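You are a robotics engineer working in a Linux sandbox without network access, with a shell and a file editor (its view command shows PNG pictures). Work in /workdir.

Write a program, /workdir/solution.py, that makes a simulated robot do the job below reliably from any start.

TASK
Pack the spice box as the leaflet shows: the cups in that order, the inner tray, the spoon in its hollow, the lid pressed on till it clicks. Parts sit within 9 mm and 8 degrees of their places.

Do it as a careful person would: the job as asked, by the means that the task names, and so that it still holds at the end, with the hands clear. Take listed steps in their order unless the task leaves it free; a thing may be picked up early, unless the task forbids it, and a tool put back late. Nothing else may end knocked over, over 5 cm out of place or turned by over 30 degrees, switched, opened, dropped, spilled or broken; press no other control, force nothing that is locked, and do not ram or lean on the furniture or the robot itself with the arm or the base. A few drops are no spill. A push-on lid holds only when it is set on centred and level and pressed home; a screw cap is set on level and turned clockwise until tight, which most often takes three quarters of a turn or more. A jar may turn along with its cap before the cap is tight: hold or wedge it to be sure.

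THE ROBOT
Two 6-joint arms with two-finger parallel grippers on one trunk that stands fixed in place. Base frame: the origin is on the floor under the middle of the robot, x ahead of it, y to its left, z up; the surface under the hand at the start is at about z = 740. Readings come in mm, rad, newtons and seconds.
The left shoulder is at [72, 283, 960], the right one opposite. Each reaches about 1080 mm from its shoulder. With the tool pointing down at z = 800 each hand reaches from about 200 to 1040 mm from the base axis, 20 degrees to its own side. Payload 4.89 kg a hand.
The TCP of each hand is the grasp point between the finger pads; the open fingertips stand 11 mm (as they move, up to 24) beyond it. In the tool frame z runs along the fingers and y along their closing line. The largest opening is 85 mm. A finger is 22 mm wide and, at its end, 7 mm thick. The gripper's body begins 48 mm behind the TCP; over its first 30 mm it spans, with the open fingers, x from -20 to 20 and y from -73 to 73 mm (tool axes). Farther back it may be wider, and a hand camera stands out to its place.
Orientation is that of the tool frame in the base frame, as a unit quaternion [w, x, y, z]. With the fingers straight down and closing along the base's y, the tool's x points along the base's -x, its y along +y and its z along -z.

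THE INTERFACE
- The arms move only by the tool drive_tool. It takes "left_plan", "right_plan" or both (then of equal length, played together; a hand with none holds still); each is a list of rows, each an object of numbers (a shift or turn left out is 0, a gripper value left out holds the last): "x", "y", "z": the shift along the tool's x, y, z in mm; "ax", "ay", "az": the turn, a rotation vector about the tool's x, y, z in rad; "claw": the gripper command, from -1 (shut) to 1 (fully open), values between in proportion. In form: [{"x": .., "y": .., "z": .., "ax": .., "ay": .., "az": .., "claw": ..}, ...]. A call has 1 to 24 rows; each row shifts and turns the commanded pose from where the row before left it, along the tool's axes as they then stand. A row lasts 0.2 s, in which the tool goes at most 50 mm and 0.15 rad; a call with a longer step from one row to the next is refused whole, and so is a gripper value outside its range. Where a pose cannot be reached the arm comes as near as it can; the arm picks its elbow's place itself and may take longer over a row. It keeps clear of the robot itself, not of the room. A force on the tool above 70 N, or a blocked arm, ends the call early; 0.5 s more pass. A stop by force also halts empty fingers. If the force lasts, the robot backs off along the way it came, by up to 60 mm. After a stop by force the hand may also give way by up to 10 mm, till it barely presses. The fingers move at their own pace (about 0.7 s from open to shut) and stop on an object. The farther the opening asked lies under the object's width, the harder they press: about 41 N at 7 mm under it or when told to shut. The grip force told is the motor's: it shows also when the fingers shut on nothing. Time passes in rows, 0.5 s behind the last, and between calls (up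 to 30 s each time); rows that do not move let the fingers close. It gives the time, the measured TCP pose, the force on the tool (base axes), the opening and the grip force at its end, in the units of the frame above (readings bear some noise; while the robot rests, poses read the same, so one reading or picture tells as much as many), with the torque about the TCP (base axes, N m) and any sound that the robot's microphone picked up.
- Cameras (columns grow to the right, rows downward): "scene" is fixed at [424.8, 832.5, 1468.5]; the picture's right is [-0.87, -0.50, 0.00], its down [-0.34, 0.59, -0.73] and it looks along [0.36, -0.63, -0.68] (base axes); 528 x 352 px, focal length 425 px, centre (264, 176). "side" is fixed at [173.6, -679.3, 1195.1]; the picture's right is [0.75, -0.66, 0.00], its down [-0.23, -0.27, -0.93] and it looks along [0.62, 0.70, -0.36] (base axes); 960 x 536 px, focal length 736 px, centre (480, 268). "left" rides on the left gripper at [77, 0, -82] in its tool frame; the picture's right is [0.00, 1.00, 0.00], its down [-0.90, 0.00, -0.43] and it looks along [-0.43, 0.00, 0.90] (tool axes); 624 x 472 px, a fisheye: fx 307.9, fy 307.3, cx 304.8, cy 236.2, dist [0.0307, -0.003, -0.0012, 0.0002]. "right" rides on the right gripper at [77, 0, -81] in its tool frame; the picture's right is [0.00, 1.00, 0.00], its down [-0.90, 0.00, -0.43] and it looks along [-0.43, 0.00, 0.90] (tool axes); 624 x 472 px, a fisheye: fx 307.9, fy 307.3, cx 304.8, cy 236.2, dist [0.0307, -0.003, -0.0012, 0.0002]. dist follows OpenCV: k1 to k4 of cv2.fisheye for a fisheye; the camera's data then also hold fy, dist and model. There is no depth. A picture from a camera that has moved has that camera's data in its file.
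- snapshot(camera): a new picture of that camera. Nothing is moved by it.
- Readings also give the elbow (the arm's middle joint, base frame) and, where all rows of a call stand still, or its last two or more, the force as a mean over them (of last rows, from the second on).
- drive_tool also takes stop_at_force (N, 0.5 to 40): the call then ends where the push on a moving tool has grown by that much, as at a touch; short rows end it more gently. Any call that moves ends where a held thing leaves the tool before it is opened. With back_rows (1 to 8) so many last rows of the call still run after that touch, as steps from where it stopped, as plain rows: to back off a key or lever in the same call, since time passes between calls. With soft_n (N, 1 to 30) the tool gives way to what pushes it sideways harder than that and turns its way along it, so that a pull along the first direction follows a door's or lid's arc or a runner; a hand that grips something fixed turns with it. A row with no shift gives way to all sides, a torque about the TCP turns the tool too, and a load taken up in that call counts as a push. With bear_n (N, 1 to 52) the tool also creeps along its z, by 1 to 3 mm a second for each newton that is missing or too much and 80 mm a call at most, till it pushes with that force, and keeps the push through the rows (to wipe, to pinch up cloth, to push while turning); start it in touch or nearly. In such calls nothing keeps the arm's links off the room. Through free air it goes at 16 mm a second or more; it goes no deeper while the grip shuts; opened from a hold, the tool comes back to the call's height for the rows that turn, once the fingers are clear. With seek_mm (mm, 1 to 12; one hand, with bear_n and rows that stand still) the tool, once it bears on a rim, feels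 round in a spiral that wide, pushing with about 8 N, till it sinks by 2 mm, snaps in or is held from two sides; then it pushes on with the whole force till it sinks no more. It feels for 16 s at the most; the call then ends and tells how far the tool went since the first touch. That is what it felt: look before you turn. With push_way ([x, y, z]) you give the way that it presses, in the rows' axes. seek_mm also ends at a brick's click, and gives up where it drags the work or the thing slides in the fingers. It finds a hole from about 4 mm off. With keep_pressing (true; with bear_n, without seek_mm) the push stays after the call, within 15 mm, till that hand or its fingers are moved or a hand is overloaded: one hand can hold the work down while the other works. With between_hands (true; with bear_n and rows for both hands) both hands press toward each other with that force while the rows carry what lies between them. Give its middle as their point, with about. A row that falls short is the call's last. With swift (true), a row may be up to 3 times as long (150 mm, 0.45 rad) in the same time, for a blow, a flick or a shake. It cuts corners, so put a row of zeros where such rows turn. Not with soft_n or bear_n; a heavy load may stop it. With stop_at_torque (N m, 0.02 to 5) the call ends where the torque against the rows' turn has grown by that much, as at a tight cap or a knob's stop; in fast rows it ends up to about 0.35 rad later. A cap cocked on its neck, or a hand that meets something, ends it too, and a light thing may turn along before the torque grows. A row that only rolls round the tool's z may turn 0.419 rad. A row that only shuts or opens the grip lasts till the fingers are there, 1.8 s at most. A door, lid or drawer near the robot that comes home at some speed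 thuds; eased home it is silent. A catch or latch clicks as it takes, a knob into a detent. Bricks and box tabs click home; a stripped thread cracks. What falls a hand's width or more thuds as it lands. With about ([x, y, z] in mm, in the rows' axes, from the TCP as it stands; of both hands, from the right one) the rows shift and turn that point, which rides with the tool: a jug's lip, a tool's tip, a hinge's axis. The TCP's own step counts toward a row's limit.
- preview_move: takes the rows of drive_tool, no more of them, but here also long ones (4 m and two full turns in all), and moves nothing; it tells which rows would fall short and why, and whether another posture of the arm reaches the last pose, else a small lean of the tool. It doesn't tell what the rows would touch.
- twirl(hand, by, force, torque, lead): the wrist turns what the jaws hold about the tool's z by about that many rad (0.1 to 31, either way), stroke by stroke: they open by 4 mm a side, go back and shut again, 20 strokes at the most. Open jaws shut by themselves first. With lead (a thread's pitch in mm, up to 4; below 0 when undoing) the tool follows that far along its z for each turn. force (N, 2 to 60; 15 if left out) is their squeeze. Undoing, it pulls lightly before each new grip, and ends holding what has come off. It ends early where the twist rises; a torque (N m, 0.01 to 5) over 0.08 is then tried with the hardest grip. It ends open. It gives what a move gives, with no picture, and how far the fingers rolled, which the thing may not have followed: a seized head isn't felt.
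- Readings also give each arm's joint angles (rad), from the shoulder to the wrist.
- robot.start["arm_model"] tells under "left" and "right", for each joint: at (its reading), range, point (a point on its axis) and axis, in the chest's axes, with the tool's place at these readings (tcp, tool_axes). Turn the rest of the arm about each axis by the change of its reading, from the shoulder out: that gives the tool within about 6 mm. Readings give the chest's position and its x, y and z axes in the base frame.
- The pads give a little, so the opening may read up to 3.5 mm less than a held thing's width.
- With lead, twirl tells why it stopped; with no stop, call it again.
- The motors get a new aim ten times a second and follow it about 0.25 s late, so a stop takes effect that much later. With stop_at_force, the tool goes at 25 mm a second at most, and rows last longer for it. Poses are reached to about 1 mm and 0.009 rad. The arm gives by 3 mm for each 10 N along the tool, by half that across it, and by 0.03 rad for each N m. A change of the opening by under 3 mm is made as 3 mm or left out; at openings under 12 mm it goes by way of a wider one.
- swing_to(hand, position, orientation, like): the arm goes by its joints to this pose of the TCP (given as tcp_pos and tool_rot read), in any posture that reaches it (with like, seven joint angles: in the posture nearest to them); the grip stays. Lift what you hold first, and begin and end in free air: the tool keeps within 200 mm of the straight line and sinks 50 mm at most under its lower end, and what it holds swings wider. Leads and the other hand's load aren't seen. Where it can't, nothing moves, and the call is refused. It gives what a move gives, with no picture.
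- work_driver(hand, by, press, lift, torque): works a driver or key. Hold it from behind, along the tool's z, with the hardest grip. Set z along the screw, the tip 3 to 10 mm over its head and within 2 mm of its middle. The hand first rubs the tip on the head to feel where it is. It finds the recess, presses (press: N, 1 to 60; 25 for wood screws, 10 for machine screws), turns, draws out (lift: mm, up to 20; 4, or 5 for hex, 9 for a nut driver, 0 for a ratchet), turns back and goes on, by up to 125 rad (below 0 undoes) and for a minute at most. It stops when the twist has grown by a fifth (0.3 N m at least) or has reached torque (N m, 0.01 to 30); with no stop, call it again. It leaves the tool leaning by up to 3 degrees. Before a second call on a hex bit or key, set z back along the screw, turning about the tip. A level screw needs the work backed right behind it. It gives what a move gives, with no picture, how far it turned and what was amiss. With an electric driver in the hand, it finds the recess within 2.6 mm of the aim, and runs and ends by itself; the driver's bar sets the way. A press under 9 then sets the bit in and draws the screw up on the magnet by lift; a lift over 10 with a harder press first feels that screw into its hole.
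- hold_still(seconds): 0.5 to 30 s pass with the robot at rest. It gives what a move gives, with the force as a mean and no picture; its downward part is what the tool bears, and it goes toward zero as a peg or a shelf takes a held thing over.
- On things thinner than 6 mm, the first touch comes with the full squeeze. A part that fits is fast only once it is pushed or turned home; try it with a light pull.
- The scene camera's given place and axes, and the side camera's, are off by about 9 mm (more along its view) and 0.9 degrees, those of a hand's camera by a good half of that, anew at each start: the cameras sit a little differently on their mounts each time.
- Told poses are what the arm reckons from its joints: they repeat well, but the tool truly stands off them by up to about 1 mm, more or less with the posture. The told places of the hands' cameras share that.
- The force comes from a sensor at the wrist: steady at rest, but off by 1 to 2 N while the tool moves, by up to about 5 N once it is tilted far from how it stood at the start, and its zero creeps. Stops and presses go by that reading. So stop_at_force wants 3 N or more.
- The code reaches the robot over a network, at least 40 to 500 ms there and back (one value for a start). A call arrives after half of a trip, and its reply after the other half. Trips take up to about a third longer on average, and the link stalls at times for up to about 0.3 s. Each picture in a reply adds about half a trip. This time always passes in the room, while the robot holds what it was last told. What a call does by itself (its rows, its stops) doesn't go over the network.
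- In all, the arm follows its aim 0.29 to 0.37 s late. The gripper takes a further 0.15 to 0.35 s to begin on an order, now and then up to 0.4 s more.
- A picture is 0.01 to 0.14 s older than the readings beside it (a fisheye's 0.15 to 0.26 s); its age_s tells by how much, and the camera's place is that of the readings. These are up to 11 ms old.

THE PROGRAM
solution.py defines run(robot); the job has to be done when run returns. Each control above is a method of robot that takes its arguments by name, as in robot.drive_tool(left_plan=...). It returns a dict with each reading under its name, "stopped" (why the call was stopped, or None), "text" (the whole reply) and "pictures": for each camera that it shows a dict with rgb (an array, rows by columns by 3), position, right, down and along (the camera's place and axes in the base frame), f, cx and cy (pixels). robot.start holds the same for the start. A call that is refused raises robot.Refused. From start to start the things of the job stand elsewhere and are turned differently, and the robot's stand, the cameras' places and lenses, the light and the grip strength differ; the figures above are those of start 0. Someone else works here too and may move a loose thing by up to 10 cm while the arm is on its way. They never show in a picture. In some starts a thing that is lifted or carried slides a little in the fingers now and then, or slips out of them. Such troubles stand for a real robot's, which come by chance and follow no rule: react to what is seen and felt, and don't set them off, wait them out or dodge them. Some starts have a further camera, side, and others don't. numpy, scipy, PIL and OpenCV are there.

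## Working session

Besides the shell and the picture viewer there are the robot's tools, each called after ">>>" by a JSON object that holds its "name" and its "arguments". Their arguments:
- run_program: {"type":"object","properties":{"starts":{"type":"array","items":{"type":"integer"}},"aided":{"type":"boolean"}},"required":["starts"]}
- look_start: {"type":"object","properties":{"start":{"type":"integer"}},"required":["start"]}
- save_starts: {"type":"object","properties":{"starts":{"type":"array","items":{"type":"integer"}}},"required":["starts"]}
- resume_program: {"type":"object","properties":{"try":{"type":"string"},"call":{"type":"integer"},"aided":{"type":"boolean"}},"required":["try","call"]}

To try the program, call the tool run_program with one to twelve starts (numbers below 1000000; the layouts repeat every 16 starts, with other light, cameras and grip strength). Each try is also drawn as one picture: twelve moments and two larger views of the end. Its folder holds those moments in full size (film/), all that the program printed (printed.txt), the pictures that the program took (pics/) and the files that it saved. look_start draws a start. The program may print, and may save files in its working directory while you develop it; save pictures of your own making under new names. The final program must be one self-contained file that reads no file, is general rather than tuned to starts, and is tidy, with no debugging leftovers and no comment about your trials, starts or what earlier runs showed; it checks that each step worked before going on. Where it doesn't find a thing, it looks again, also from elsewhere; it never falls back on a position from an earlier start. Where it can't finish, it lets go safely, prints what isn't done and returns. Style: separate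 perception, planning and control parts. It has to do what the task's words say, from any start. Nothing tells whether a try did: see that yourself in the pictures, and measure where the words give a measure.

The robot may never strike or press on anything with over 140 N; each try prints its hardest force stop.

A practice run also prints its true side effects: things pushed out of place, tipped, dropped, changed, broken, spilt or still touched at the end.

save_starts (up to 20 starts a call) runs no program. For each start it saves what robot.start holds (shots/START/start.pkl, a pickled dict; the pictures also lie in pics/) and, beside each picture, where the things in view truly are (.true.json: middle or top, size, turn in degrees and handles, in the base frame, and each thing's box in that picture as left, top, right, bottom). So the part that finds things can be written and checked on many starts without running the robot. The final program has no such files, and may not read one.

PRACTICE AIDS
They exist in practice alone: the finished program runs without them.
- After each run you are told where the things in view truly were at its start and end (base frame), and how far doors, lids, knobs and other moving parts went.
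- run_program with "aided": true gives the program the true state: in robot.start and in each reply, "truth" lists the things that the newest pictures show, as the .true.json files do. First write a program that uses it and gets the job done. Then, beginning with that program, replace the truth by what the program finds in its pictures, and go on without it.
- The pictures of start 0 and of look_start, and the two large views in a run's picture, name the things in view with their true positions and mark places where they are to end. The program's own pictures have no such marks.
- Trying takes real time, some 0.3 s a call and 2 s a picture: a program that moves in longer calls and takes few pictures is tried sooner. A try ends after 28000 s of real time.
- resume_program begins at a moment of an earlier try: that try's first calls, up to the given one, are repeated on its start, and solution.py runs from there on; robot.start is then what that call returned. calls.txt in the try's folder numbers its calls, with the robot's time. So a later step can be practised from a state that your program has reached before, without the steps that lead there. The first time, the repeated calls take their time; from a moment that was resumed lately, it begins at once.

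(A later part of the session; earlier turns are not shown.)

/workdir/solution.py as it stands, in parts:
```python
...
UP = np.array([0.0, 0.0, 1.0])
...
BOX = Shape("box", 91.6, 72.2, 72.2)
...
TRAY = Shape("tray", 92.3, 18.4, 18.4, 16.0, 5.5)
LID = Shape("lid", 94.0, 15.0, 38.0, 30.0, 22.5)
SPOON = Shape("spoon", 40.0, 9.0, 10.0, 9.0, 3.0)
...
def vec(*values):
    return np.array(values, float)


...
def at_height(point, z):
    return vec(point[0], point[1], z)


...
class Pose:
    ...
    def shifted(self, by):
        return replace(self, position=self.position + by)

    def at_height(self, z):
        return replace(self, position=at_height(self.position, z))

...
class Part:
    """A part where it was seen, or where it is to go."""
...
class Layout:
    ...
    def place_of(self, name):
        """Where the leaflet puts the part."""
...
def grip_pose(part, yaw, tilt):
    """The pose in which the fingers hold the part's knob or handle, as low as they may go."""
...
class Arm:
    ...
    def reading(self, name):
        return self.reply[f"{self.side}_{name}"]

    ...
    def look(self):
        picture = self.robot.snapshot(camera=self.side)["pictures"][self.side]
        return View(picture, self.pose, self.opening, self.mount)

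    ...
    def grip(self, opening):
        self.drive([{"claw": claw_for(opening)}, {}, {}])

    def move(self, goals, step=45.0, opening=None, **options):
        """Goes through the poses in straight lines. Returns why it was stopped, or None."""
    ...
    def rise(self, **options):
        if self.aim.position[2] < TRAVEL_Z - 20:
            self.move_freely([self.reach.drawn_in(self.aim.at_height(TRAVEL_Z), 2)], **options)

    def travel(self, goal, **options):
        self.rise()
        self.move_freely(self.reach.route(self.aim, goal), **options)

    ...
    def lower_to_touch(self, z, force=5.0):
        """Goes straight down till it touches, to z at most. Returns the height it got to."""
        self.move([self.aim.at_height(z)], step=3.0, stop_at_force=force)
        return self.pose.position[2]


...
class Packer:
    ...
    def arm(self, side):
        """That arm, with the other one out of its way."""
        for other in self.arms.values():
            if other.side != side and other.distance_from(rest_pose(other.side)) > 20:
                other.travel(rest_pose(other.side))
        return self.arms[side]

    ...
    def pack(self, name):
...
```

```bash
cd /workdir && cat src/f_job.py rec.py build.sh dev.py sv.py ed.py
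```

```text
def pose_to_set(tool, held, goal):
    """The hand's pose that brings the held part, as it lies in the fingers, level to the goal."""
    turn = Rotation.from_rotvec(np.cross(held.normal, UP) * (held.lean > 2.5 or held.shape is not CUP))
    if held.shape in (TRAY, SPOON):
        turn = Rotation.from_euler("z", wrap(goal.yaw - held.yaw), degrees=True) * turn
    return Pose.from_axes(goal.centre + turn.apply(tool.position - held.centre),
                          turn.as_matrix() @ tool.axes, tool.yaw)


def carried(part, start, end):
    """The held part, after the hand went from one pose to the other."""
    return replace(part, centre=end.to_base(start.to_tool(part.centre)),
                   normal=tuple(end.axes @ start.axes.T @ part.normal), yaw=part.yaw + end.yaw - start.yaw)


class Packer:
    def __init__(self, robot):
        self.arms = {side: Arm(robot, side) for side in SIDES}
        self.reaches = {side: arm.reach for side, arm in self.arms.items()}
        self.layout = Layout()

    def arm(self, side):
        """That arm, with the other one out of its way."""
        for other in self.arms.values():
            if other.side != side and other.distance_from(rest_pose(other.side)) > 20:
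                other.travel(rest_pose(other.side))
        return self.arms[side]

    def look_from(self, side, pose):
        arm = self.arm(side)
        arm.travel(pose, opening=FULL_OPENING)
        return arm.look()

    def survey(self):
        layout = self.layout
        views = {side: [self.look_from(side, pose) for pose in survey_poses(side)] for side in SIDES}
        below = lambda view: at_height(view.origin + vec(120, 0, 0), TABLE_Z)
        box = best_of(box for side in SIDES for view in views[side] for box in find_rims(view, BOX, below(view), 330, 3.0))
        box = replace(box, centre=at_height(box.centre, TABLE_Z + BOX.rim_height))
        for side in ("right", "left"):
            self.arms[side].mount, box = calibrate_mount([self.look_from(side, pose) for pose in calibration_poses(self.reaches[side], box)], box)
            print(side, self.arms[side].mount, box.centre)
        layout.parts["box"] = box
        for side in SIDES:
            for view in views[side]:
                view = view.corrected(self.arms[side].mount)
                found = find_cups(view, below(view), 330)
                found.update({name: find_part(view, name, below(view), 330) for name in ("tray", "lid", "spoon")})
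                for name, part in found.items():
                    if part:
                        layout.parts[name] = best_of([layout.parts.get(name), part])
        view = self.look_from("left", Pose(at_height(box.centre + vec(120, 0, 0), TABLE_Z + 290), 0, 50))
        layout.leaflet = find_leaflet(view, box.centre + vec(350, 0, 0), 300)
        print(read_leaflet(view, layout.leaflet))
        view = self.look_from("left", reading_poses(self.reaches["left"], layout.leaflet)[0])
        layout.leaflet = find_leaflet(view, layout.leaflet.foot, 30)
        layout.places = read_leaflet(view, layout.leaflet)
        print(layout.places)
        for name, part in layout.parts.items():
            print(name, part.centre, part.yaw, part.quality)

    def pack(self, name):
        layout, shape = self.layout, SHAPES[name]
        plan = plan_transfer(layout, self.reaches, name, layout.goal_of(name))
        print("=====", name, plan)
        arm = self.arm(plan.side)
        part = layout.parts[name]
        yaw0 = part.yaw
        grip = lambda: grip_pose(part, plan.pick_yaw + wrap(part.yaw - yaw0), plan.tilt)
        view = self.look_from(plan.side, grip().at_height(TRAVEL_Z))
        part = find_part(view, name, part.foot, 130)
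        print("hover", part.centre, part.yaw, part.quality)
        arm.move_freely([grip().shifted((shape.top_height - shape.grip_height + 8) * UP)], opening=shape.grip_width + 40)
        seen = find_part(arm.look(), name, part.foot, 20)
        if not seen:
            arm.rise(opening=85)
            arm.move([arm.reach.drawn_in(arm.aim.at_height(1000))])
            layout.parts[name] = find_part(arm.look(), name, part.foot, 150)
            return self.pack(name)
        part = seen
        print("near", part.centre, part.yaw, part.quality)
        arm.move([grip()], step=5, opening=shape.grip_width + 22, stop_at_force=6)
        arm.grip(0)
        start = arm.pose
        arm.rise(step=30)
        held = carried(part, start, arm.pose)
        def show(tag):
            view = arm.look()
            exp = carried(part, start, arm.pose)
            held = measure_part(view, name, exp)
            box = find_part(view, "box", layout.box.foot, 120)
            print(tag, held and (arm.pose.to_tool(held.centre) - arm.pose.to_tool(exp.centre), held.lean, held.yaw - exp.yaw, held.quality), box and (box.centre, box.quality))
            if box and shape is CUP:
                layout.note_box(box)
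            return held or exp
        show("lifted")
        arm.travel(grip_pose(layout.goal_of(name), plan.place_yaw, plan.tilt).at_height(TRAVEL_Z), step=35)
        held = show("over")
        lift = {CUP: 42, TRAY: 24, LID: 22, SPOON: 12}[shape]
        arm.move_freely([pose_to_set(arm.pose, held, layout.goal_of(name)).shifted(lift * UP)], step=5, stop_at_force=6)
        held = show("above")
        target = pose_to_set(arm.pose, held, layout.goal_of(name))
        arm.align(target)
        z = arm.lower_to_touch(target.position[2] - 8)
        print("goal", layout.goal_of(name).centre, "touch", z - target.position[2], arm.pose.position - target.position)
        show("down")
        if shape is LID:
            arm.drive([{}] * 15, bear_n=50)
            print(arm.reply["text"])
            arm.aim = arm.pose
            show("pressed")
        arm.grip(shape.grip_width + 8)
        arm.move([arm.aim.shifted(20 * UP)], step=8)
        arm.rise()
        arm.grip(85)
        view = arm.look()
        goal = layout.goal_of(name)
        seen = measure_part(view, name, goal)
        print("placed", seen and (seen.centre - goal.centre, seen.lean, seen.yaw - goal.yaw, seen.quality))
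        layout.parts[name] = seen or goal
        layout.packed.append(name)


def run(robot):
    np.set_printoptions(suppress=True, precision=3)
    packer = Packer(robot)
    packer.survey()
    for name in [*packer.layout.places, "tray", "spoon", "lid"]:
        packer.pack(name)


_run = run
def run(robot):
    import pickle, traceback
    np.set_printoptions(suppress=True, precision=2, legacy='1.25')
    log = []
    out = open('trace.txt', 'w')
    import builtins
    def say(*a):
        builtins.print(*a, file=out); out.flush()
    globals()['print'] = say
    look = Arm.look
    def spy(self):
        v = look(self)
        log.append(dict(side=self.side, picture={k: (x if k != 'rgb' else cv2.imencode('.png', x)[1]) for k, x in v.picture.items()}, tool=(v.tool.position, v.tool.yaw, v.tool.tilt, v.tool.roll), opening=v.opening, mount=self.mount, truth=R.truth, call=R.n))
        say('  #%d view %d' % (R.n, len(log) - 1))
        return v
    Arm.look = spy
    class R:
        start = robot.start; Refused = robot.Refused; n = 0; truth = None
        def __getattr__(s, name):
            def f(**k):
                r = getattr(robot, name)(**k); R.n += 1; R.truth = r.get('truth')
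                if name == 'drive_tool':
                    h = 'left' if 'left_plan' in k else 'right'
                    extra = {a: b for a, b in r.items() if not a.startswith(('left', 'right', 'chest')) and a not in ('text', 'time', 'truth', 'pictures') and b}
                    say('  #%d' % R.n, r['time'], h[0], len(k[h + '_plan']), {a: b for a, b in k.items() if 'plan' not in a} or '', r[h + '_tcp_pos'], 'F', r[h + '_force'], 'w', r[h + '_gripper_width'], r[h + '_gripper_force'], str(extra).replace('; the commanded pose now lies on the row\'s line, as far along as the tool got','') if extra else '')
                return r
            return f
    try:
        _run(R())
    except Exception:
        say(traceback.format_exc()); builtins.print(traceback.format_exc()[-600:])
    finally:
        pickle.dump(log, open('log.pkl', 'wb'))
cd /workdir; cat src/*.py > solution.py; [ "$1" = final ] || cat rec.py >> solution.py; python3 -c "import solution"
import glob,pickle,numpy as np,cv2,time,sys
exec(''.join(open(f).read() for f in sorted(glob.glob('/workdir/src/*.py'))))
from mont import mont
np.set_printoptions(suppress=True,precision=2,linewidth=200)
def short(n):
    return n.split()[0] if n.endswith('cup') else n.split()[-1]
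def oldviews(f):
    out=[]
    for l in pickle.load(open(f,'rb')):
        for h,p in l['pictures'].items():
            if h not in SIDES: continue
            r=l['last'];q=r[h+'_tool_rot']
            v=View(p,Pose.from_axes(r[h+'_tcp_pos'],Rotation.from_quat([*q[1:],q[0]]).as_matrix()),r[h+'_gripper_width'])
            v.T={short(t['name']):t for t in l.get('truth',[])};v.side=h;v.tag=l['tag'];out.append(v)
    return out
def bgr(v): return np.ascontiguousarray(v.picture['rgb'][...,::-1])
def draw(im,v,P,col=(0,255,0)):
    for u in v.project(P).reshape(-1,2): cv2.circle(im,(int(round(u[0])),int(round(u[1]))),0,col,-1)
def views(run):
    out=[]
    L=pickle.load(open(glob.glob(f'/workdir/runs/{run}/log.pkl')[0],'rb'))
    M={l['side']:l['mount'] for l in L}
    for l in L:
        p=dict(l['picture']);p['rgb']=cv2.imdecode(p['rgb'],1)
        v=View(p,Pose(*l['tool']),l['opening'],M[l['side']]);v.side=l['side'];v.call=l['call']
        v.T={short(t['name']):t for t in l['truth'] or []};out.append(v)
    return out
from dev import *
V=views(sys.argv[1]);ims=[]
for i in eval('['+sys.argv[4]+']'):
    im=bgr(V[i]);cv2.putText(im,str(i),(5,30),0,1,(0,255,255),2);ims.append(im)
mont(ims,int(sys.argv[2]),'v/a.png',float(sys.argv[3]))
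def sub(f,*pairs):
    f='/workdir/src/'+f; s=open(f).read()
    for a,b in zip(pairs[::2],pairs[1::2]):
        assert s.count(a)==1,(s.count(a),a)
        s=s.replace(a,b)
    open(f,'w').write(s)
```

```bash
cd /workdir && grep -v '^  #' runs/005_start0/trace.txt | cut -c1-220; echo; tail -40 runs/005_start0/trace.txt | cut -c1-250
```

```text
right [ 0.216  1.734 -2.565 -0.004 -0.008 -0.002] [764.87  116.305 812.2  ]
left [-2.446 -1.472  3.574  0.002 -0.004 -0.009] [765.135 115.886 812.2  ]
{'white': None, 'green': -30, 'red': 30, 'yellow': 90, 'brown': 150, 'orange': 210, 'black': 270}
{'white': None, 'green': -30, 'red': 30, 'yellow': 90, 'brown': 150, 'orange': 210, 'black': 270}
box [765.135 115.886 812.2  ] 0.0 1.0
yellow [731.546 534.798 775.   ] 0.0 1.0
orange [835.235 453.068 775.   ] 0.0 1.0
black [971.854 397.232 775.   ] 0.0 1.0
tray [692.473 351.649 758.397] 177.5 1.0
spoon [965.703 508.873 749.   ] -124.0 0.1396833
brown [943.527  69.285 775.   ] 0.0 1.0
lid [ 722.263 -152.902  754.998] 0.0 1.0
red [ 992.323 -149.076  775.   ] 0.0 1.0
white [ 799.383 -373.823  775.   ] 0.0 1.0
green [ 905.3   -378.807  775.   ] 0.0 1.0
===== white Transfer(cost=0.353842807465414, side='right', tilt=0, pick_yaw=0.0, place_yaw=0.0)
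hover [ 800.134 -373.734  775.   ] 0.0 1.0
near [ 800.252 -373.833  775.   ] 0.0 1.0
lifted (array([-0.539,  0.894,  0.933]), 0.37568518988122324, 0.0, 0.5916666666666667) None
over (array([-0.99 ,  0.883,  1.774]), 1.3571725042003255, 0.0, 0.48333333333333334) (array([765.277, 116.211, 812.186]), 0.8)
above (array([-0.775,  1.111,  1.259]), 0.6135570863254558, 0.0, 0.5) (array([765.325, 116.423, 812.17 ]), 0.675)
goal [765.325 116.423 777.97 ] touch -0.11760494074974304 [-0.146  0.664 -0.118]
down None (array([765.507, 116.54 , 812.129]), 0.5833333333333334)
placed (array([-0.658, -0.077, -1.286]), 2.22832354414673, 0.0, 0.9)
===== green Transfer(cost=2.2284963165114133, side='right', tilt=0, pick_yaw=-100.0, place_yaw=-100.0)
hover [ 905.817 -378.011  775.   ] 0.0 1.0
near [ 906.278 -378.459  775.   ] 0.0 0.9916666666666667
lifted (array([-0.557,  0.034,  1.564]), 0.28740559960242235, 0.0, 0.6) None
over (array([-0.921,  0.165,  1.431]), 0.35275799106033706, 0.0, 0.425) (array([764.965, 115.884, 812.116]), 0.675)
above (array([-0.685,  0.371,  1.554]), 1.052652534902175, 0.0, 0.49166666666666664) (array([765.381, 116.072, 812.068]), 0.5833333333333334)
goal [735.73   64.717 777.868] touch -0.12655092260956735 [-0.675  0.599 -0.127]
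down (array([-0.776,  0.095,  1.622]), 0.8718316952945115, 0.0, 0.48333333333333334) (array([765.48 , 115.892, 812.04 ]), 0.30833333333333335)
placed (array([-1.546,  0.636, -1.921]), 0.621389644725094, 0.0, 1.0)
===== red Transfer(cost=14.697381996817693, side='right', tilt=15, pick_yaw=-20.0, place_yaw=-50.0)
hover [ 992.575 -149.796  775.   ] 0.0 1.0
near [ 992.814 -149.456  775.   ] 0.0 1.0
lifted (array([-0.514,  0.173,  0.64 ]), 0.3760716812193084, 0.0, 0.5666666666666667) None
over (array([-0.883,  0.261,  1.221]), 0.46128773354814745, 0.0, 0.5833333333333334) (array([764.976, 115.999, 812.024]), 0.5666666666666667)
above (array([-0.889,  0.39 ,  1.412]), 0.5118474507427561, 0.0, 0.5833333333333334) (array([765.163, 116.049, 812.002]), 0.5666666666666667)
goal [794.813  64.694 777.802] touch 0.08098473391453354 [-0.058  1.304  0.081]
down (array([-1.098, -0.021,  1.627]), 0.2610692016713354, 0.0, 0.5666666666666667) None
placed (array([-0.348,  0.685, -1.258]), 0.30115147108911416, 0.0, 1.0)
===== yellow Transfer(cost=0.2548302440506651, side='left', tilt=0, pick_yaw=0.0, place_yaw=0.0)
hover [731.866 534.392 775.   ] 0.0 1.0
near [732.11  534.178 775.   ] 0.0 1.0
lifted (array([-0.11 ,  1.278,  0.603]), 0.44516528151048146, 0.0, 0.625) None
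over (array([-0.382,  1.34 ,  0.506]), 0.3343215463161507, 0.0, 0.5666666666666667) (array([765.315, 115.935, 812.017]), 0.6333333333333333)
above (array([-0.726,  1.613,  1.098]), 0.7579233139536719, 0.0, 0.5333333333333333) (array([765.299, 116.106, 812.025]), 0.5833333333333334)
goal [824.599 116.106 777.825] touch 0.08097515613656014 [0.133 0.135 0.081]
down (array([-0.307,  1.321,  0.896]), 0.6034718582176635, 0.0, 0.5833333333333334) (array([765.573, 115.882, 812.055]), 0.375)
placed (array([-1.06 ,  0.153, -0.053]), 0.20892219635806727, 0.0, 1.0)
===== brown Transfer(cost=9.14503816712314, side='left', tilt=10, pick_yaw=20.0, place_yaw=50.0)
hover [943.581  68.878 775.   ] 0.0 1.0
near [943.934  69.119 775.   ] 0.0 1.0
lifted (array([ 0.278,  1.257, -0.349]), 2.8224324917262074, 0.0, 0.5583333333333333) None
over (array([-0.179,  1.346,  0.551]), 0.27339747725874736, 0.0, 0.6333333333333333) (array([765.417, 116.141, 812.068]), 0.5916666666666667)
above (array([0.036, 1.657, 0.362]), 0.22470960022402137, 0.0, 0.5916666666666667) None
goal [795.031 167.56  777.868] touch 0.8743271048356291 [-0.41   0.18   0.874]
down (array([-0.218,  1.422,  0.617]), 0.40336343013802073, 0.0, 0.5416666666666666) None
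placed (array([-0.14 ,  0.046,  0.134]), 0.2080251560748619, 0.0, 1.0)
===== orange Transfer(cost=1.9976277317922477, side='left', tilt=0, pick_yaw=100.0, place_yaw=100.0)
hover [835.509 452.882 775.   ] 0.0 1.0
near [835.445 452.941 775.   ] 0.0 1.0
lifted (array([-0.734,  0.187,  1.117]), 0.43251666498929003, 0.0, 0.6083333333333333) None
over (array([0.02 , 0.339, 0.484]), 0.19100789123254952, 0.0, 0.5) (array([765.257, 115.859, 812.08 ]), 0.6583333333333333)
above (array([-0.29 ,  0.322,  0.517]), 0.1596745419065021, 0.0, 0.5166666666666667) (array([765.294, 116.217, 812.071]), 0.6166666666666667)
goal [735.581 167.682 777.871] touch 0.6120221293152781 [-0.304  0.588  0.612]
down (array([-0.212,  0.168,  0.472]), 0.4106528745538424, 0.0, 0.5083333333333333) (array([765.192, 116.302, 812.068]), 0.3333333333333333)
placed (array([-0.055,  0.857, -1.008]), 0.21110532364299722, 0.0, 1.0)
===== black Transfer(cost=3.181691336865083, side='left', tilt=0, pick_yaw=-150.0, place_yaw=-150.0)
hover [972.776 396.614 775.   ] 0.0 1.0
near [972.645 396.839 775.   ] 0.0 1.0
lifted (array([ 0.023, -1.246,  0.563]), 0.0560386580136463, 0.0, 0.6166666666666667) None
over (array([-0.473, -1.533,  0.538]), 0.18037735664820112, 0.0, 0.525) (array([765.175, 115.945, 812.08 ]), 0.675)
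above (array([-0.47 , -1.323,  0.536]), 0.1470273257745318, 0.0, 0.5) None
goal [705.667 116.706 777.88 ] touch 0.38920843766652524 [0.177 0.31  0.389]
down (array([-0.562, -1.028,  0.352]), 0.25241605846755744, 0.0, 0.5833333333333334) None
placed (array([0.109, 0.179, 0.069]), 0.9986434560278568, 0.0, 1.0)
===== tray Transfer(cost=3.969579852828402, side='left', tilt=0, pick_yaw=-92.5, place_yaw=0.0)
hover [692.599 351.73  758.385] 179.0 1.0
near [692.746 351.226 758.366] 179.0 0.7916666666666666
Traceback (most recent call last):
  File "solution.py", line 1119, in run
    _run(R())
    ~~~~^^^^^
  File "solution.py", line 1087, in run
    packer.pack(name)
    ~~~~~~~~~~~^^^^^^
  File "solution.py", line 1043, in pack
    arm.rise(step=30)
    ~~~~~~~~^^^^^^^^^
  File "solution.py", line 929, in rise
    self.move_freely([self.reach.drawn_in(self.aim.at_height(TRAVEL_Z), 2)], **options)
    ~~~~~~~~~~~~~~~~^^^^^^^^^^^^^^^^^^^^^^^^^^^^^^^^^^^^^^^^^^^^^^^^^^^^^^^^^^^^^^^^^^^
  File "solution.py", line 925, in move_freely
    raise Mishap(stopped)
<run_path>.Mishap: stopped in row 7 (left hand): the held thing left the tool; the commanded pose is now the measured one


  #182 view 66
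above (array([-0.47 , -1.323,  0.536]), 0.1470273257745318, 0.0, 0.5) None
  #183 348.6 l 3  [705.4, 116.1, 845.2] F [0.5, -0.1, -0.5] w 13.9 40.5 
  #184 352.7 l 19 {'stop_at_force': 5.0} [705.6, 116.6, 804.9] F [0.3, -0.7, 0.5] w 13.9 41.0 {'stopped': "stopped in row 17 (left hand): the force on the tool changed by as much as was asked", 'stopped in row 17 (left hand)': "the force on the tool 
goal [705.667 116.706 777.88 ] touch 0.38920843766652524 [0.177 0.31  0.389]
  #185 view 67
down (array([-0.562, -1.028,  0.352]), 0.25241605846755744, 0.0, 0.5833333333333334) None
  #186 355.1 l 3  [705.6, 116.6, 804.8] F [0.5, -0.5, -0.4] w 22.3 0.1 
  #187 356.9 l 5  [705.7, 116.5, 824.7] F [0.0, -0.5, -0.2] w 22.3 0.2 
  #188 358.6 l 4  [705.0, 116.6, 900.1] F [0.8, -0.2, 0.2] w 22.3 0.0 
  #189 360.9 l 3  [705.1, 116.6, 900.1] F [0.9, -0.3, 0.1] w 84.7 0.1 
  #190 view 68
placed (array([0.109, 0.179, 0.069]), 0.9986434560278568, 0.0, 1.0)
===== tray Transfer(cost=3.969579852828402, side='left', tilt=0, pick_yaw=-92.5, place_yaw=0.0)
  #191 364.6 l 10  [691.4, 351.4, 899.9] F [0.4, -0.3, -0.3] w 84.7 0.1 
  #192 view 69
hover [692.599 351.73  758.385] 179.0 1.0
  #193 366.9 l 5  [692.0, 351.5, 790.5] F [0.5, -0.1, -0.3] w 56.0 0.1 
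  #194 view 70
near [692.746 351.226 758.366] 179.0 0.7916666666666666
  #195 369.6 l 7 {'stop_at_force': 6} [691.6, 351.3, 769.3] F [0.9, -0.3, 0.1] w 38.0 0.1 
  #196 371.7 l 3  [691.5, 351.3, 769.3] F [0.7, -0.3, 0.9] w 15.9 41.1 
  #197 373.4 l 7  [691.3, 351.5, 899.9] F [0.8, -0.8, -0.4] w 0.0 32.4 {'stopped': 'stopped in row 7 (left hand): the held thing left the tool; the commanded pose is now the measured one', 'stopped in row 7 (left hand)': 'the held thing left the tool
Traceback (most recent call last):
  File "solution.py", line 1119, in run
    _run(R())
    ~~~~^^^^^
  File "solution.py", line 1087, in run
    packer.pack(name)
    ~~~~~~~~~~~^^^^^^
  File "solution.py", line 1043, in pack
    arm.rise(step=30)
    ~~~~~~~~^^^^^^^^^
  File "solution.py", line 929, in rise
    self.move_freely([self.reach.drawn_in(self.aim.at_height(TRAVEL_Z), 2)], **options)
    ~~~~~~~~~~~~~~~~^^^^^^^^^^^^^^^^^^^^^^^^^^^^^^^^^^^^^^^^^^^^^^^^^^^^^^^^^^^^^^^^^^^
  File "solution.py", line 925, in move_freely
    raise Mishap(stopped)
<run_path>.Mishap: stopped in row 7 (left hand): the held thing left the tool; the commanded pose is now the measured one
```

```bash
cd /workdir && awk '/===== white/,/===== red/' runs/005_start0/trace.txt | cut -c1-230; ls runs/005_start0 | head -30; python3 -c "
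import json;print(json.dumps(json.load(open('shots/0/pics/000_scene.true.json')))[:3500])" 2>/dev/null || ls shots/0 shots/0/pics
```

```text
===== white Transfer(cost=0.353842807465414, side='right', tilt=0, pick_yaw=0.0, place_yaw=0.0)
  #46 97.5 l 19  [480.0, 538.7, 1040.3] F [0.2, -0.2, -0.1] w 85.3 0.0 
  #47 100.6 r 11  [799.4, -373.1, 898.7] F [-0.3, -0.1, -0.1] w 85.3 0.0 
  #48 view 20
hover [ 800.134 -373.734  775.   ] 0.0 1.0
  #49 102.8 r 4  [799.8, -373.5, 819.8] F [0.3, 0.1, 0.1] w 54.5 0.1 
  #50 view 21
near [ 800.252 -373.833  775.   ] 0.0 1.0
  #51 105.5 r 7 {'stop_at_force': 6} [799.7, -373.4, 800.2] F [0.1, 0.2, 0.1] w 36.0 0.1 
  #52 107.6 r 3  [799.6, -373.3, 799.3] F [-0.2, 0.2, 0.3] w 13.9 41.2 
  #53 109.7 r 6  [799.8, -373.7, 898.4] F [0.0, 0.1, -1.4] w 13.9 40.8 
  #54 view 22
lifted (array([-0.539,  0.894,  0.933]), 0.37568518988122324, 0.0, 0.5916666666666667) None
  #55 114.4 r 17  [765.9, 115.1, 899.6] F [0.1, -0.3, -1.2] w 13.9 40.4 
  #56 view 23
over (array([-0.99 ,  0.883,  1.774]), 1.3571725042003255, 0.0, 0.48333333333333334) (array([765.277, 116.211, 812.186]), 0.8)
  #57 118.7 r 13 {'stop_at_force': 6} [764.4, 115.3, 845.4] F [-0.1, 0.2, -0.8] w 13.9 40.9 
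  #58 view 24
above (array([-0.775,  1.111,  1.259]), 0.6135570863254558, 0.0, 0.5) (array([765.325, 116.423, 812.17 ]), 0.675)
  #59 120.9 r 3  [763.9, 116.3, 845.1] F [0.0, -0.1, -1.1] w 13.9 41.0 
  #60 125.0 r 19 {'stop_at_force': 5.0} [763.7, 116.5, 803.4] F [0.0, 0.4, 0.9] w 13.9 40.9 {'stopped': "stopped in row 17 (right hand): the force on the tool changed by as much as was asked", 'stopped in row 17 (right hand)': "th
goal [765.325 116.423 777.97 ] touch -0.11760494074974304 [-0.146  0.664 -0.118]
  #61 view 25
down None (array([765.507, 116.54 , 812.129]), 0.5833333333333334)
  #62 127.6 r 3  [763.7, 116.5, 803.4] F [0.0, 0.4, 0.0] w 22.9 0.0 
  #63 129.5 r 5  [763.7, 116.3, 823.3] F [-0.2, 0.0, -1.1] w 22.9 0.1 
  #64 131.2 r 4  [763.8, 116.3, 899.7] F [-0.1, 0.3, -0.8] w 22.9 0.1 
  #65 133.9 r 3  [763.8, 116.3, 899.6] F [-0.1, 0.2, -0.9] w 85.3 0.1 
  #66 view 26
placed (array([-0.658, -0.077, -1.286]), 2.22832354414673, 0.0, 0.9)
===== green Transfer(cost=2.2284963165114133, side='right', tilt=0, pick_yaw=-100.0, place_yaw=-100.0)
  #67 138.8 r 16  [905.3, -380.0, 898.1] F [-0.2, 0.2, -0.6] w 85.3 0.1 
  #68 view 27
hover [ 905.817 -378.011  775.   ] 0.0 1.0
  #69 141.2 r 4  [905.8, -378.3, 819.8] F [0.3, 0.5, -0.3] w 54.5 0.1 
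  #70 view 28
near [ 906.278 -378.459  775.   ] 0.0 0.9916666666666667
  #71 143.9 r 7 {'stop_at_force': 6} [906.1, -378.9, 798.9] F [0.7, 0.1, 0.1] w 36.5 0.1 
  #72 146.4 r 3  [906.0, -378.9, 799.2] F [0.3, 0.5, 0.0] w 13.9 41.2 
  #73 148.4 r 6  [906.1, -379.0, 898.5] F [0.1, 0.1, -1.4] w 13.9 41.3 
  #74 view 29
lifted (array([-0.557,  0.034,  1.564]), 0.28740559960242235, 0.0, 0.6) None
  #75 153.1 r 16  [735.5, 64.3, 899.9] F [0.1, -0.2, -1.1] w 13.9 41.1 
  #76 view 30
over (array([-0.921,  0.165,  1.431]), 0.35275799106033706, 0.0, 0.425) (array([764.965, 115.884, 812.116]), 0.675)
  #77 157.2 r 13 {'stop_at_force': 6} [735.3, 65.1, 846.2] F [-0.2, -0.1, -0.7] w 13.9 40.6 
  #78 view 31
above (array([-0.685,  0.371,  1.554]), 1.052652534902175, 0.0, 0.49166666666666664) (array([765.381, 116.072, 812.068]), 0.5833333333333334)
  #79 162.8 r 19 {'stop_at_force': 5.0} [734.6, 65.6, 803.5] F [0.0, 0.3, 0.4] w 13.9 40.8 {'stopped': "stopped in row 18 (right hand): the force on the tool changed by as much as was asked", 'stopped in row 18 (right hand)': "the
goal [735.73   64.717 777.868] touch -0.12655092260956735 [-0.675  0.599 -0.127]
  #80 view 32
down (array([-0.776,  0.095,  1.622]), 0.8718316952945115, 0.0, 0.48333333333333334) (array([765.48 , 115.892, 812.04 ]), 0.30833333333333335)
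  #81 165.4 r 3  [734.6, 65.6, 803.5] F [-0.2, 0.1, 0.0] w 22.9 0.0 
  #82 167.3 r 5  [734.7, 65.8, 823.5] F [-0.3, 0.0, -0.9] w 22.9 0.1 
  #83 168.9 r 4  [734.7, 65.7, 899.4] F [-0.3, 0.2, -0.9] w 22.9 0.1 
  #84 171.4 r 3  [734.7, 65.7, 899.3] F [-0.1, 0.1, -1.2] w 85.3 0.1 
  #85 view 33
placed (array([-1.546,  0.636, -1.921]), 0.621389644725094, 0.0, 1.0)
===== red Transfer(cost=14.697381996817693, side='right', tilt=15, pick_yaw=-20.0, place_yaw=-50.0)
calls.txt
film
film.png
log.pkl
pics
printed.txt
solution.py
trace.txt
{"time_s": 0.0, "things": [{"name": "round spice box", "centre": [765.0, 116.0, 776.0], "size": [185.0, 185.0, 72.0], "yaw": -79.0, "tilt": 0, "foot_top_z": [740.0, 812.0], "box": [248, 130, 323, 200]}, {"name": "white salt cup", "centre": [801.0, -374.0, 764.0], "size": [57.0, 57.0, 49.0], "yaw": -177.0, "tilt": 0, "foot_top_z": [740.0, 789.0], "handles": [[801.0, -374.0, 783.0]], "box": [334, 70, 352, 88]}, {"name": "yellow turmeric cup", "centre": [732.0, 534.0, 764.0], "size": [57.0, 57.0, 49.0], "yaw": 99.0, "tilt": 0, "foot_top_z": [740.0, 789.0], "handles": [[732.0, 534.0, 783.0]], "box": [181, 288, 214, 325]}, {"name": "red chilli powder cup", "centre": [993.0, -150.0, 764.0], "size": [57.0, 57.0, 49.0], "yaw": 7.0, "tilt": 0, "foot_top_z": [740.0, 789.0], "handles": [[993.0, -150.0, 783.0]], "box": [249, 86, 268, 105]}, {"name": "green fennel seed cup", "centre": [906.0, -379.0, 764.0], "size": [57.0, 57.0, 49.0], "yaw": -158.0, "tilt": 0, "foot_top_z": [740.0, 789.0], "handles": [[906.0, -379.0, 783.0]], "box": [305, 62, 323, 80]}, {"name": "black mustard seed cup", "centre": [973.0, 397.0, 764.0], "size": [57.0, 57.0, 49.0], "yaw": -67.0, "tilt": 0, "foot_top_z": [740.0, 789.0], "handles": [[973.0, 397.0, 783.0]], "box": [132, 197, 160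, 225]}, {"name": "orange sambar powder cup", "centre": [835.0, 453.0, 764.0], "size": [57.0, 57.0, 49.0], "yaw": -172.0, "tilt": 0, "foot_top_z": [740.0, 789.0], "handles": [[835.0, 453.0, 783.0]], "box": [165, 237, 195, 269]}, {"name": "brown cumin cup", "centre": [944.0, 69.0, 764.0], "size": [57.0, 57.0, 49.0], "yaw": -2.0, "tilt": 0, "foot_top_z": [740.0, 789.0], "handles": [[944.0, 69.0, 783.0]], "box": [224, 127, 245, 149]}, {"name": "inner tray", "centre": [692.0, 351.0, 749.0], "size": [185.0, 185.0, 18.0], "yaw": 179.0, "tilt": 0, "foot_top_z": [740.0, 758.0], "handles": [[692.0, 351.0, 752.0]], "box": [220, 213, 309, 285]}, {"name": "spice spoon", "centre": [966.0, 508.0, 745.0], "size": [80.0, 22.0, 10.0], "yaw": -122.0, "tilt": 0, "foot_top_z": [740.0, 750.0], "box": [95, 241, 134, 260]}, {"name": "spice box lid", "centre": [722.0, -153.0, 759.0], "size": [194.0, 194.0, 38.0], "yaw": -18.0, "tilt": 0, "foot_top_z": [740.0, 778.0], "handles": [[722.0, -153.0, 771.0]], "box": [307, 103, 372, 146]}]}
```

```bash
cd /workdir && cat src/*.py > solution.py && cat >> solution.py <<'EOF'

def run(robot):
    packer = Packer(robot)
    L = packer.layout
    packer.arms['right'].mount = MOUNTS['right']; packer.arms['left'].mount = MOUNTS['left']
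    packer.arms['left'].aim = replace(packer.arms['left'].aim)
    L.places = {'white': None, 'green': -30, 'red': 30, 'yellow': 90, 'brown': 150, 'orange': 210, 'black': 270}
    L.parts['box'] = Part(BOX, vec(765.2, 116.1, 812.1))
    for n in L.places:
        L.parts[n] = L.place_of(n); L.packed.append(n)
    L.parts['tray'] = Part(TRAY, vec(692.5, 351.6, 758.4), 177.5)
    L.parts['spoon'] = Part(SPOON, vec(965.7, 508.9, 749), -124)
    L.parts['lid'] = Part(LID, vec(722.3, -152.9, 755))
    for name in ["tray", "spoon", "lid"]:
        packer.pack(name)
EOF
python3 - <<'EOF' >> solution.py
import pickle
L=pickle.load(open('runs/005_start0/log.pkl','rb'))
M={l['side']:list(map(float,l['mount'])) for l in L}
print('MOUNTS={k:np.array(v) for k,v in',M,'.items()}')
EOF
cat rec.py >> solution.py; python3 -c "import solution"; sed -n 188,192p runs/005_start0/calls.txt | cut -c1-200
```

```text
188 358.6 s drive_tool
189 360.9 s drive_tool
190 361.1 s snapshot
191 364.6 s drive_tool
192 364.9 s snapshot
```

>>> {"name": "resume_program", "arguments": {"try": "005_start0", "call": 189, "aided": true}}

```text
start 0: the program ran to its end; ended at 373 s after 7 calls; force stops 0; side effects: none; picture: runs/006_start0/film.png
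truly, at the start (base frame, mm): round spice box middle [765.0, 116.0, 776.0], turned -79.0 degrees; white salt cup middle [801.0, -374.0, 764.0], turned -177.0 degrees; yellow turmeric cup middle [732.0, 534.0, 764.0], turned 99.0 degrees; red chilli powder cup middle [993.0, -150.0, 764.0], turned 7.0 degrees; green fennel seed cup middle [906.0, -379.0, 764.0], turned -158.0 degrees; black mustard seed cup middle [973.0, 397.0, 764.0], turned -67.0 degrees; orange sambar powder cup middle [835.0, 453.0, 764.0], turned -172.0 degrees; brown cumin cup middle [944.0, 69.0, 764.0], turned -2.0 degrees; inner tray middle [692.0, 351.0, 749.0], turned 179.0 degrees; spice spoon middle [966.0, 508.0, 745.0], turned -122.0 degrees; spice box lid middle [722.0, -153.0, 759.0], turned -18.0 degrees
truly, at the end (base frame, mm): round spice box middle [765.0, 116.0, 776.0], turned -79.0 degrees; white salt cup middle [765.0, 116.0, 768.0], turned -177.0 degrees; yellow turmeric cup middle [824.0, 116.0, 768.0], turned 99.0 degrees; red chilli powder cup middle [794.0, 66.0, 768.0], turned -23.0 degrees; green fennel seed cup middle [735.0, 66.0, 768.0], turned -158.0 degrees; black mustard seed cup middle [706.0, 117.0, 768.0], turned -67.0 degrees; orange sambar powder cup middle [735.0, 168.0, 768.0], turned -172.0 degrees; brown cumin cup middle [795.0, 167.0, 768.0], turned 28.0 degrees; inner tray middle [692.0, 350.0, 749.0], turned 179.0 degrees; spice spoon middle [966.0, 508.0, 745.0], turned -122.0 degrees; spice box lid middle [722.0, -153.0, 759.0], turned -18.0 degrees
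(R())
    ~~~~^^^^^
  File "solution.py", line 1102, in run
    packer.pack(name)
    ~~~~~~~~~~~^^^^^^
  File "solution.py", line 1043, in pack
    arm.rise(step=30)
    ~~~~~~~~^^^^^^^^^
  File "solution.py", line 929, in rise
    self.move_freely([self.reach.drawn_in(self.aim.at_height(TRAVEL_Z), 2)], **options)
    ~~~~~~~~~~~~~~~~^^^^^^^^^^^^^^^^^^^^^^^^^^^^^^^^^^^^^^^^^^^^^^^^^^^^^^^^^^^^^^^^^^^
  File "solution.py", line 925, in move_freely
    raise Mishap(stopped)
<run_path>.Mishap: stopped in row 7 (left hand): the held thing left the tool; the commanded pose is now the measured one
```

```bash
cd /workdir && cut -c1-250 runs/006_start0/trace.txt | head -14; python3 sv.py 006_start0 2 1.3 "0,1"
```

```text
===== tray Transfer(cost=4.090514365267944, side='left', tilt=0, pick_yaw=-92.5, place_yaw=0.0)
  #1 364.1 l 10  [692.2, 351.5, 900.3] F [0.6, -0.5, -0.2] w 84.7 0.1 
  #2 view 0
hover [692.59 351.75 758.39] 179.0 1.0
  #3 366.4 l 5  [692.1, 352.1, 791.2] F [1.1, -0.4, 0.2] w 56.0 0.1 
  #4 view 1
near [692.68 351.38 758.36] 179.0 0.7833333333333333
  #5 369.1 l 7 {'stop_at_force': 6} [692.1, 351.6, 769.9] F [1.0, -0.3, 0.2] w 38.0 0.1 
  #6 371.2 l 3  [692.1, 351.6, 769.9] F [1.3, -0.6, 0.4] w 15.9 41.1 
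  #7 372.9 l 7  [691.5, 351.2, 899.6] F [1.3, -0.3, -0.3] w 0.0 32.7 {'stopped': 'stopped in row 7 (left hand): the held thing left the tool; the commanded pose is now the measured one', 'stopped in row 7 (left hand)': 'the held thing left the tool; 
Traceback (most recent call last):
  File "solution.py", line 1135, in run
    _run(R())
    ~~~~^^^^^
```

View /workdir/v/a.png

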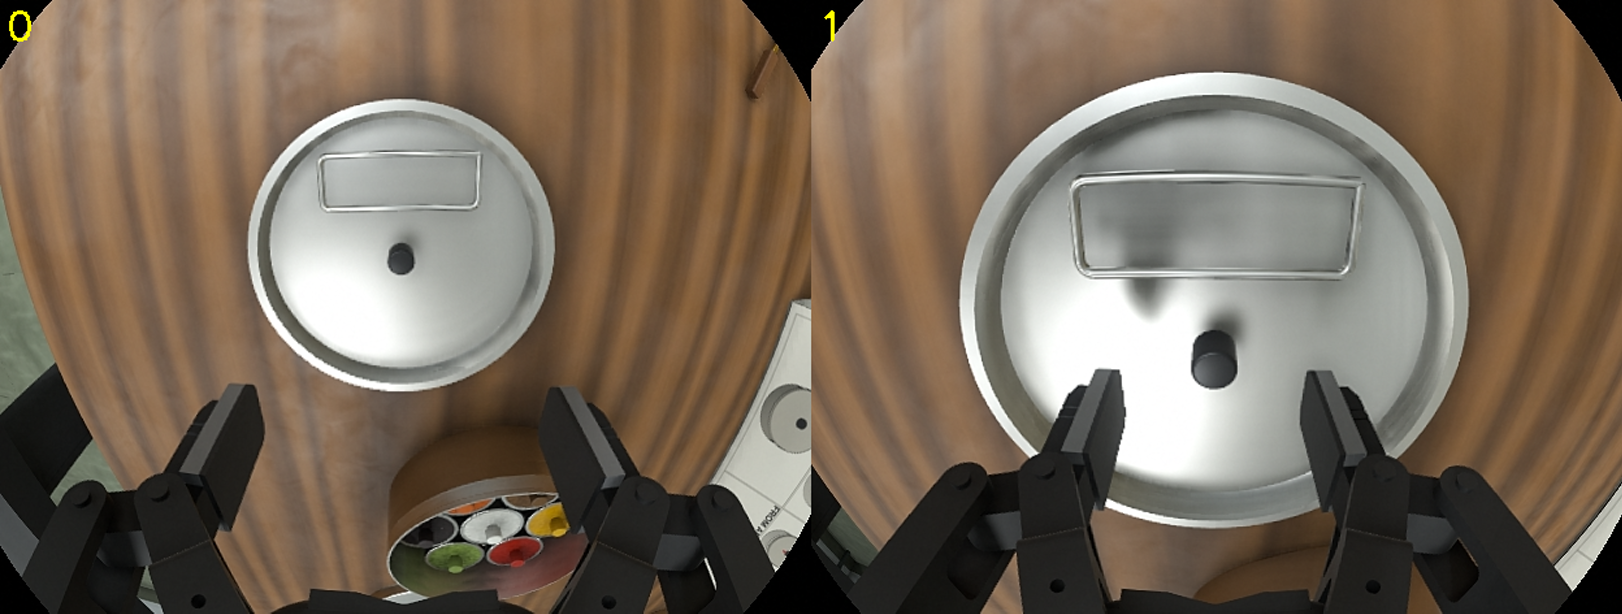

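```bash
cd /workdir && python3 - <<'EOF'
s=open('solution.py').read()
s=s.replace('''    for name in ["tray", "spoon", "lid"]:
        packer.pack(name)
''','''    arm = packer.arms['left']
    g = grip_pose(Part(TRAY, vec(692.7, 351.4, 758.4), 179), -91, 0)
    arm.travel(g.at_height(900), opening=40)
    arm.move([g], step=20)
    arm.grip(0)
    for i in range(8):
        s = arm.move([arm.aim.shifted(UP*(3 if i<4 else 15))])
        print(arm.reading('torque'))
        arm.look()
        if s: break
    else:
        arm.lower_to_touch(760)
    arm.grip(50)
    arm.rise()
    for name in ["tray", "spoon", "lid"]:
        packer.pack(name)
''')
open('solution.py','w').write(s)
EOF
```

```text
(no output)
```

>>> {"name": "resume_program", "arguments": {"try": "005_start0", "call": 189, "aided": true}}

```text
start 0: the program ran to its end; ended at 502 s after 86 calls; force stops 0; side effects: none; picture: runs/007_start0/film.png
truly, at the start (base frame, mm): round spice box middle [765.0, 116.0, 776.0], turned -79.0 degrees; white salt cup middle [801.0, -374.0, 764.0], turned -177.0 degrees; yellow turmeric cup middle [732.0, 534.0, 764.0], turned 99.0 degrees; red chilli powder cup middle [993.0, -150.0, 764.0], turned 7.0 degrees; green fennel seed cup middle [906.0, -379.0, 764.0], turned -158.0 degrees; black mustard seed cup middle [973.0, 397.0, 764.0], turned -67.0 degrees; orange sambar powder cup middle [835.0, 453.0, 764.0], turned -172.0 degrees; brown cumin cup middle [944.0, 69.0, 764.0], turned -2.0 degrees; inner tray middle [692.0, 351.0, 749.0], turned 179.0 degrees; spice spoon middle [966.0, 508.0, 745.0], turned -122.0 degrees; spice box lid middle [722.0, -153.0, 759.0], turned -18.0 degrees
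truly, at the end (base frame, mm): round spice box middle [765.0, 116.0, 776.0], turned -79.0 degrees; white salt cup middle [765.0, 116.0, 768.0], turned -177.0 degrees; yellow turmeric cup middle [824.0, 116.0, 768.0], turned 99.0 degrees; red chilli powder cup middle [794.0, 66.0, 768.0], turned -23.0 degrees; orange sambar powder cup middle [736.0, 168.0, 768.0], turned -172.0 degrees; brown cumin cup middle [795.0, 167.0, 768.0], turned 28.0 degrees; inner tray middle [766.0, 116.0, 805.0], turned -90.0 degrees; spice spoon middle [721.0, 116.0, 804.0], turned -91.0 degrees; spice box lid middle [765.0, 116.0, 820.0], turned -18.0 degrees; leaflet middle [1149.0, 100.0, 873.0], turned -90.0 degrees
n run
    _run(R())
    ~~~~^^^^^
  File "solution.py", line 1116, in run
    packer.pack(name)
    ~~~~~~~~~~~^^^^^^
  File "solution.py", line 1072, in pack
    arm.rise()
    ~~~~~~~~^^
  File "solution.py", line 929, in rise
    self.move_freely([self.reach.drawn_in(self.aim.at_height(TRAVEL_Z), 2)], **options)
    ~~~~~~~~~~~~~~~~^^^^^^^^^^^^^^^^^^^^^^^^^^^^^^^^^^^^^^^^^^^^^^^^^^^^^^^^^^^^^^^^^^^
  File "solution.py", line 925, in move_freely
    raise Mishap(stopped)
<run_path>.Mishap: stopped in row 3 (left hand): the held thing left the tool; the commanded pose is now the measured one
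```

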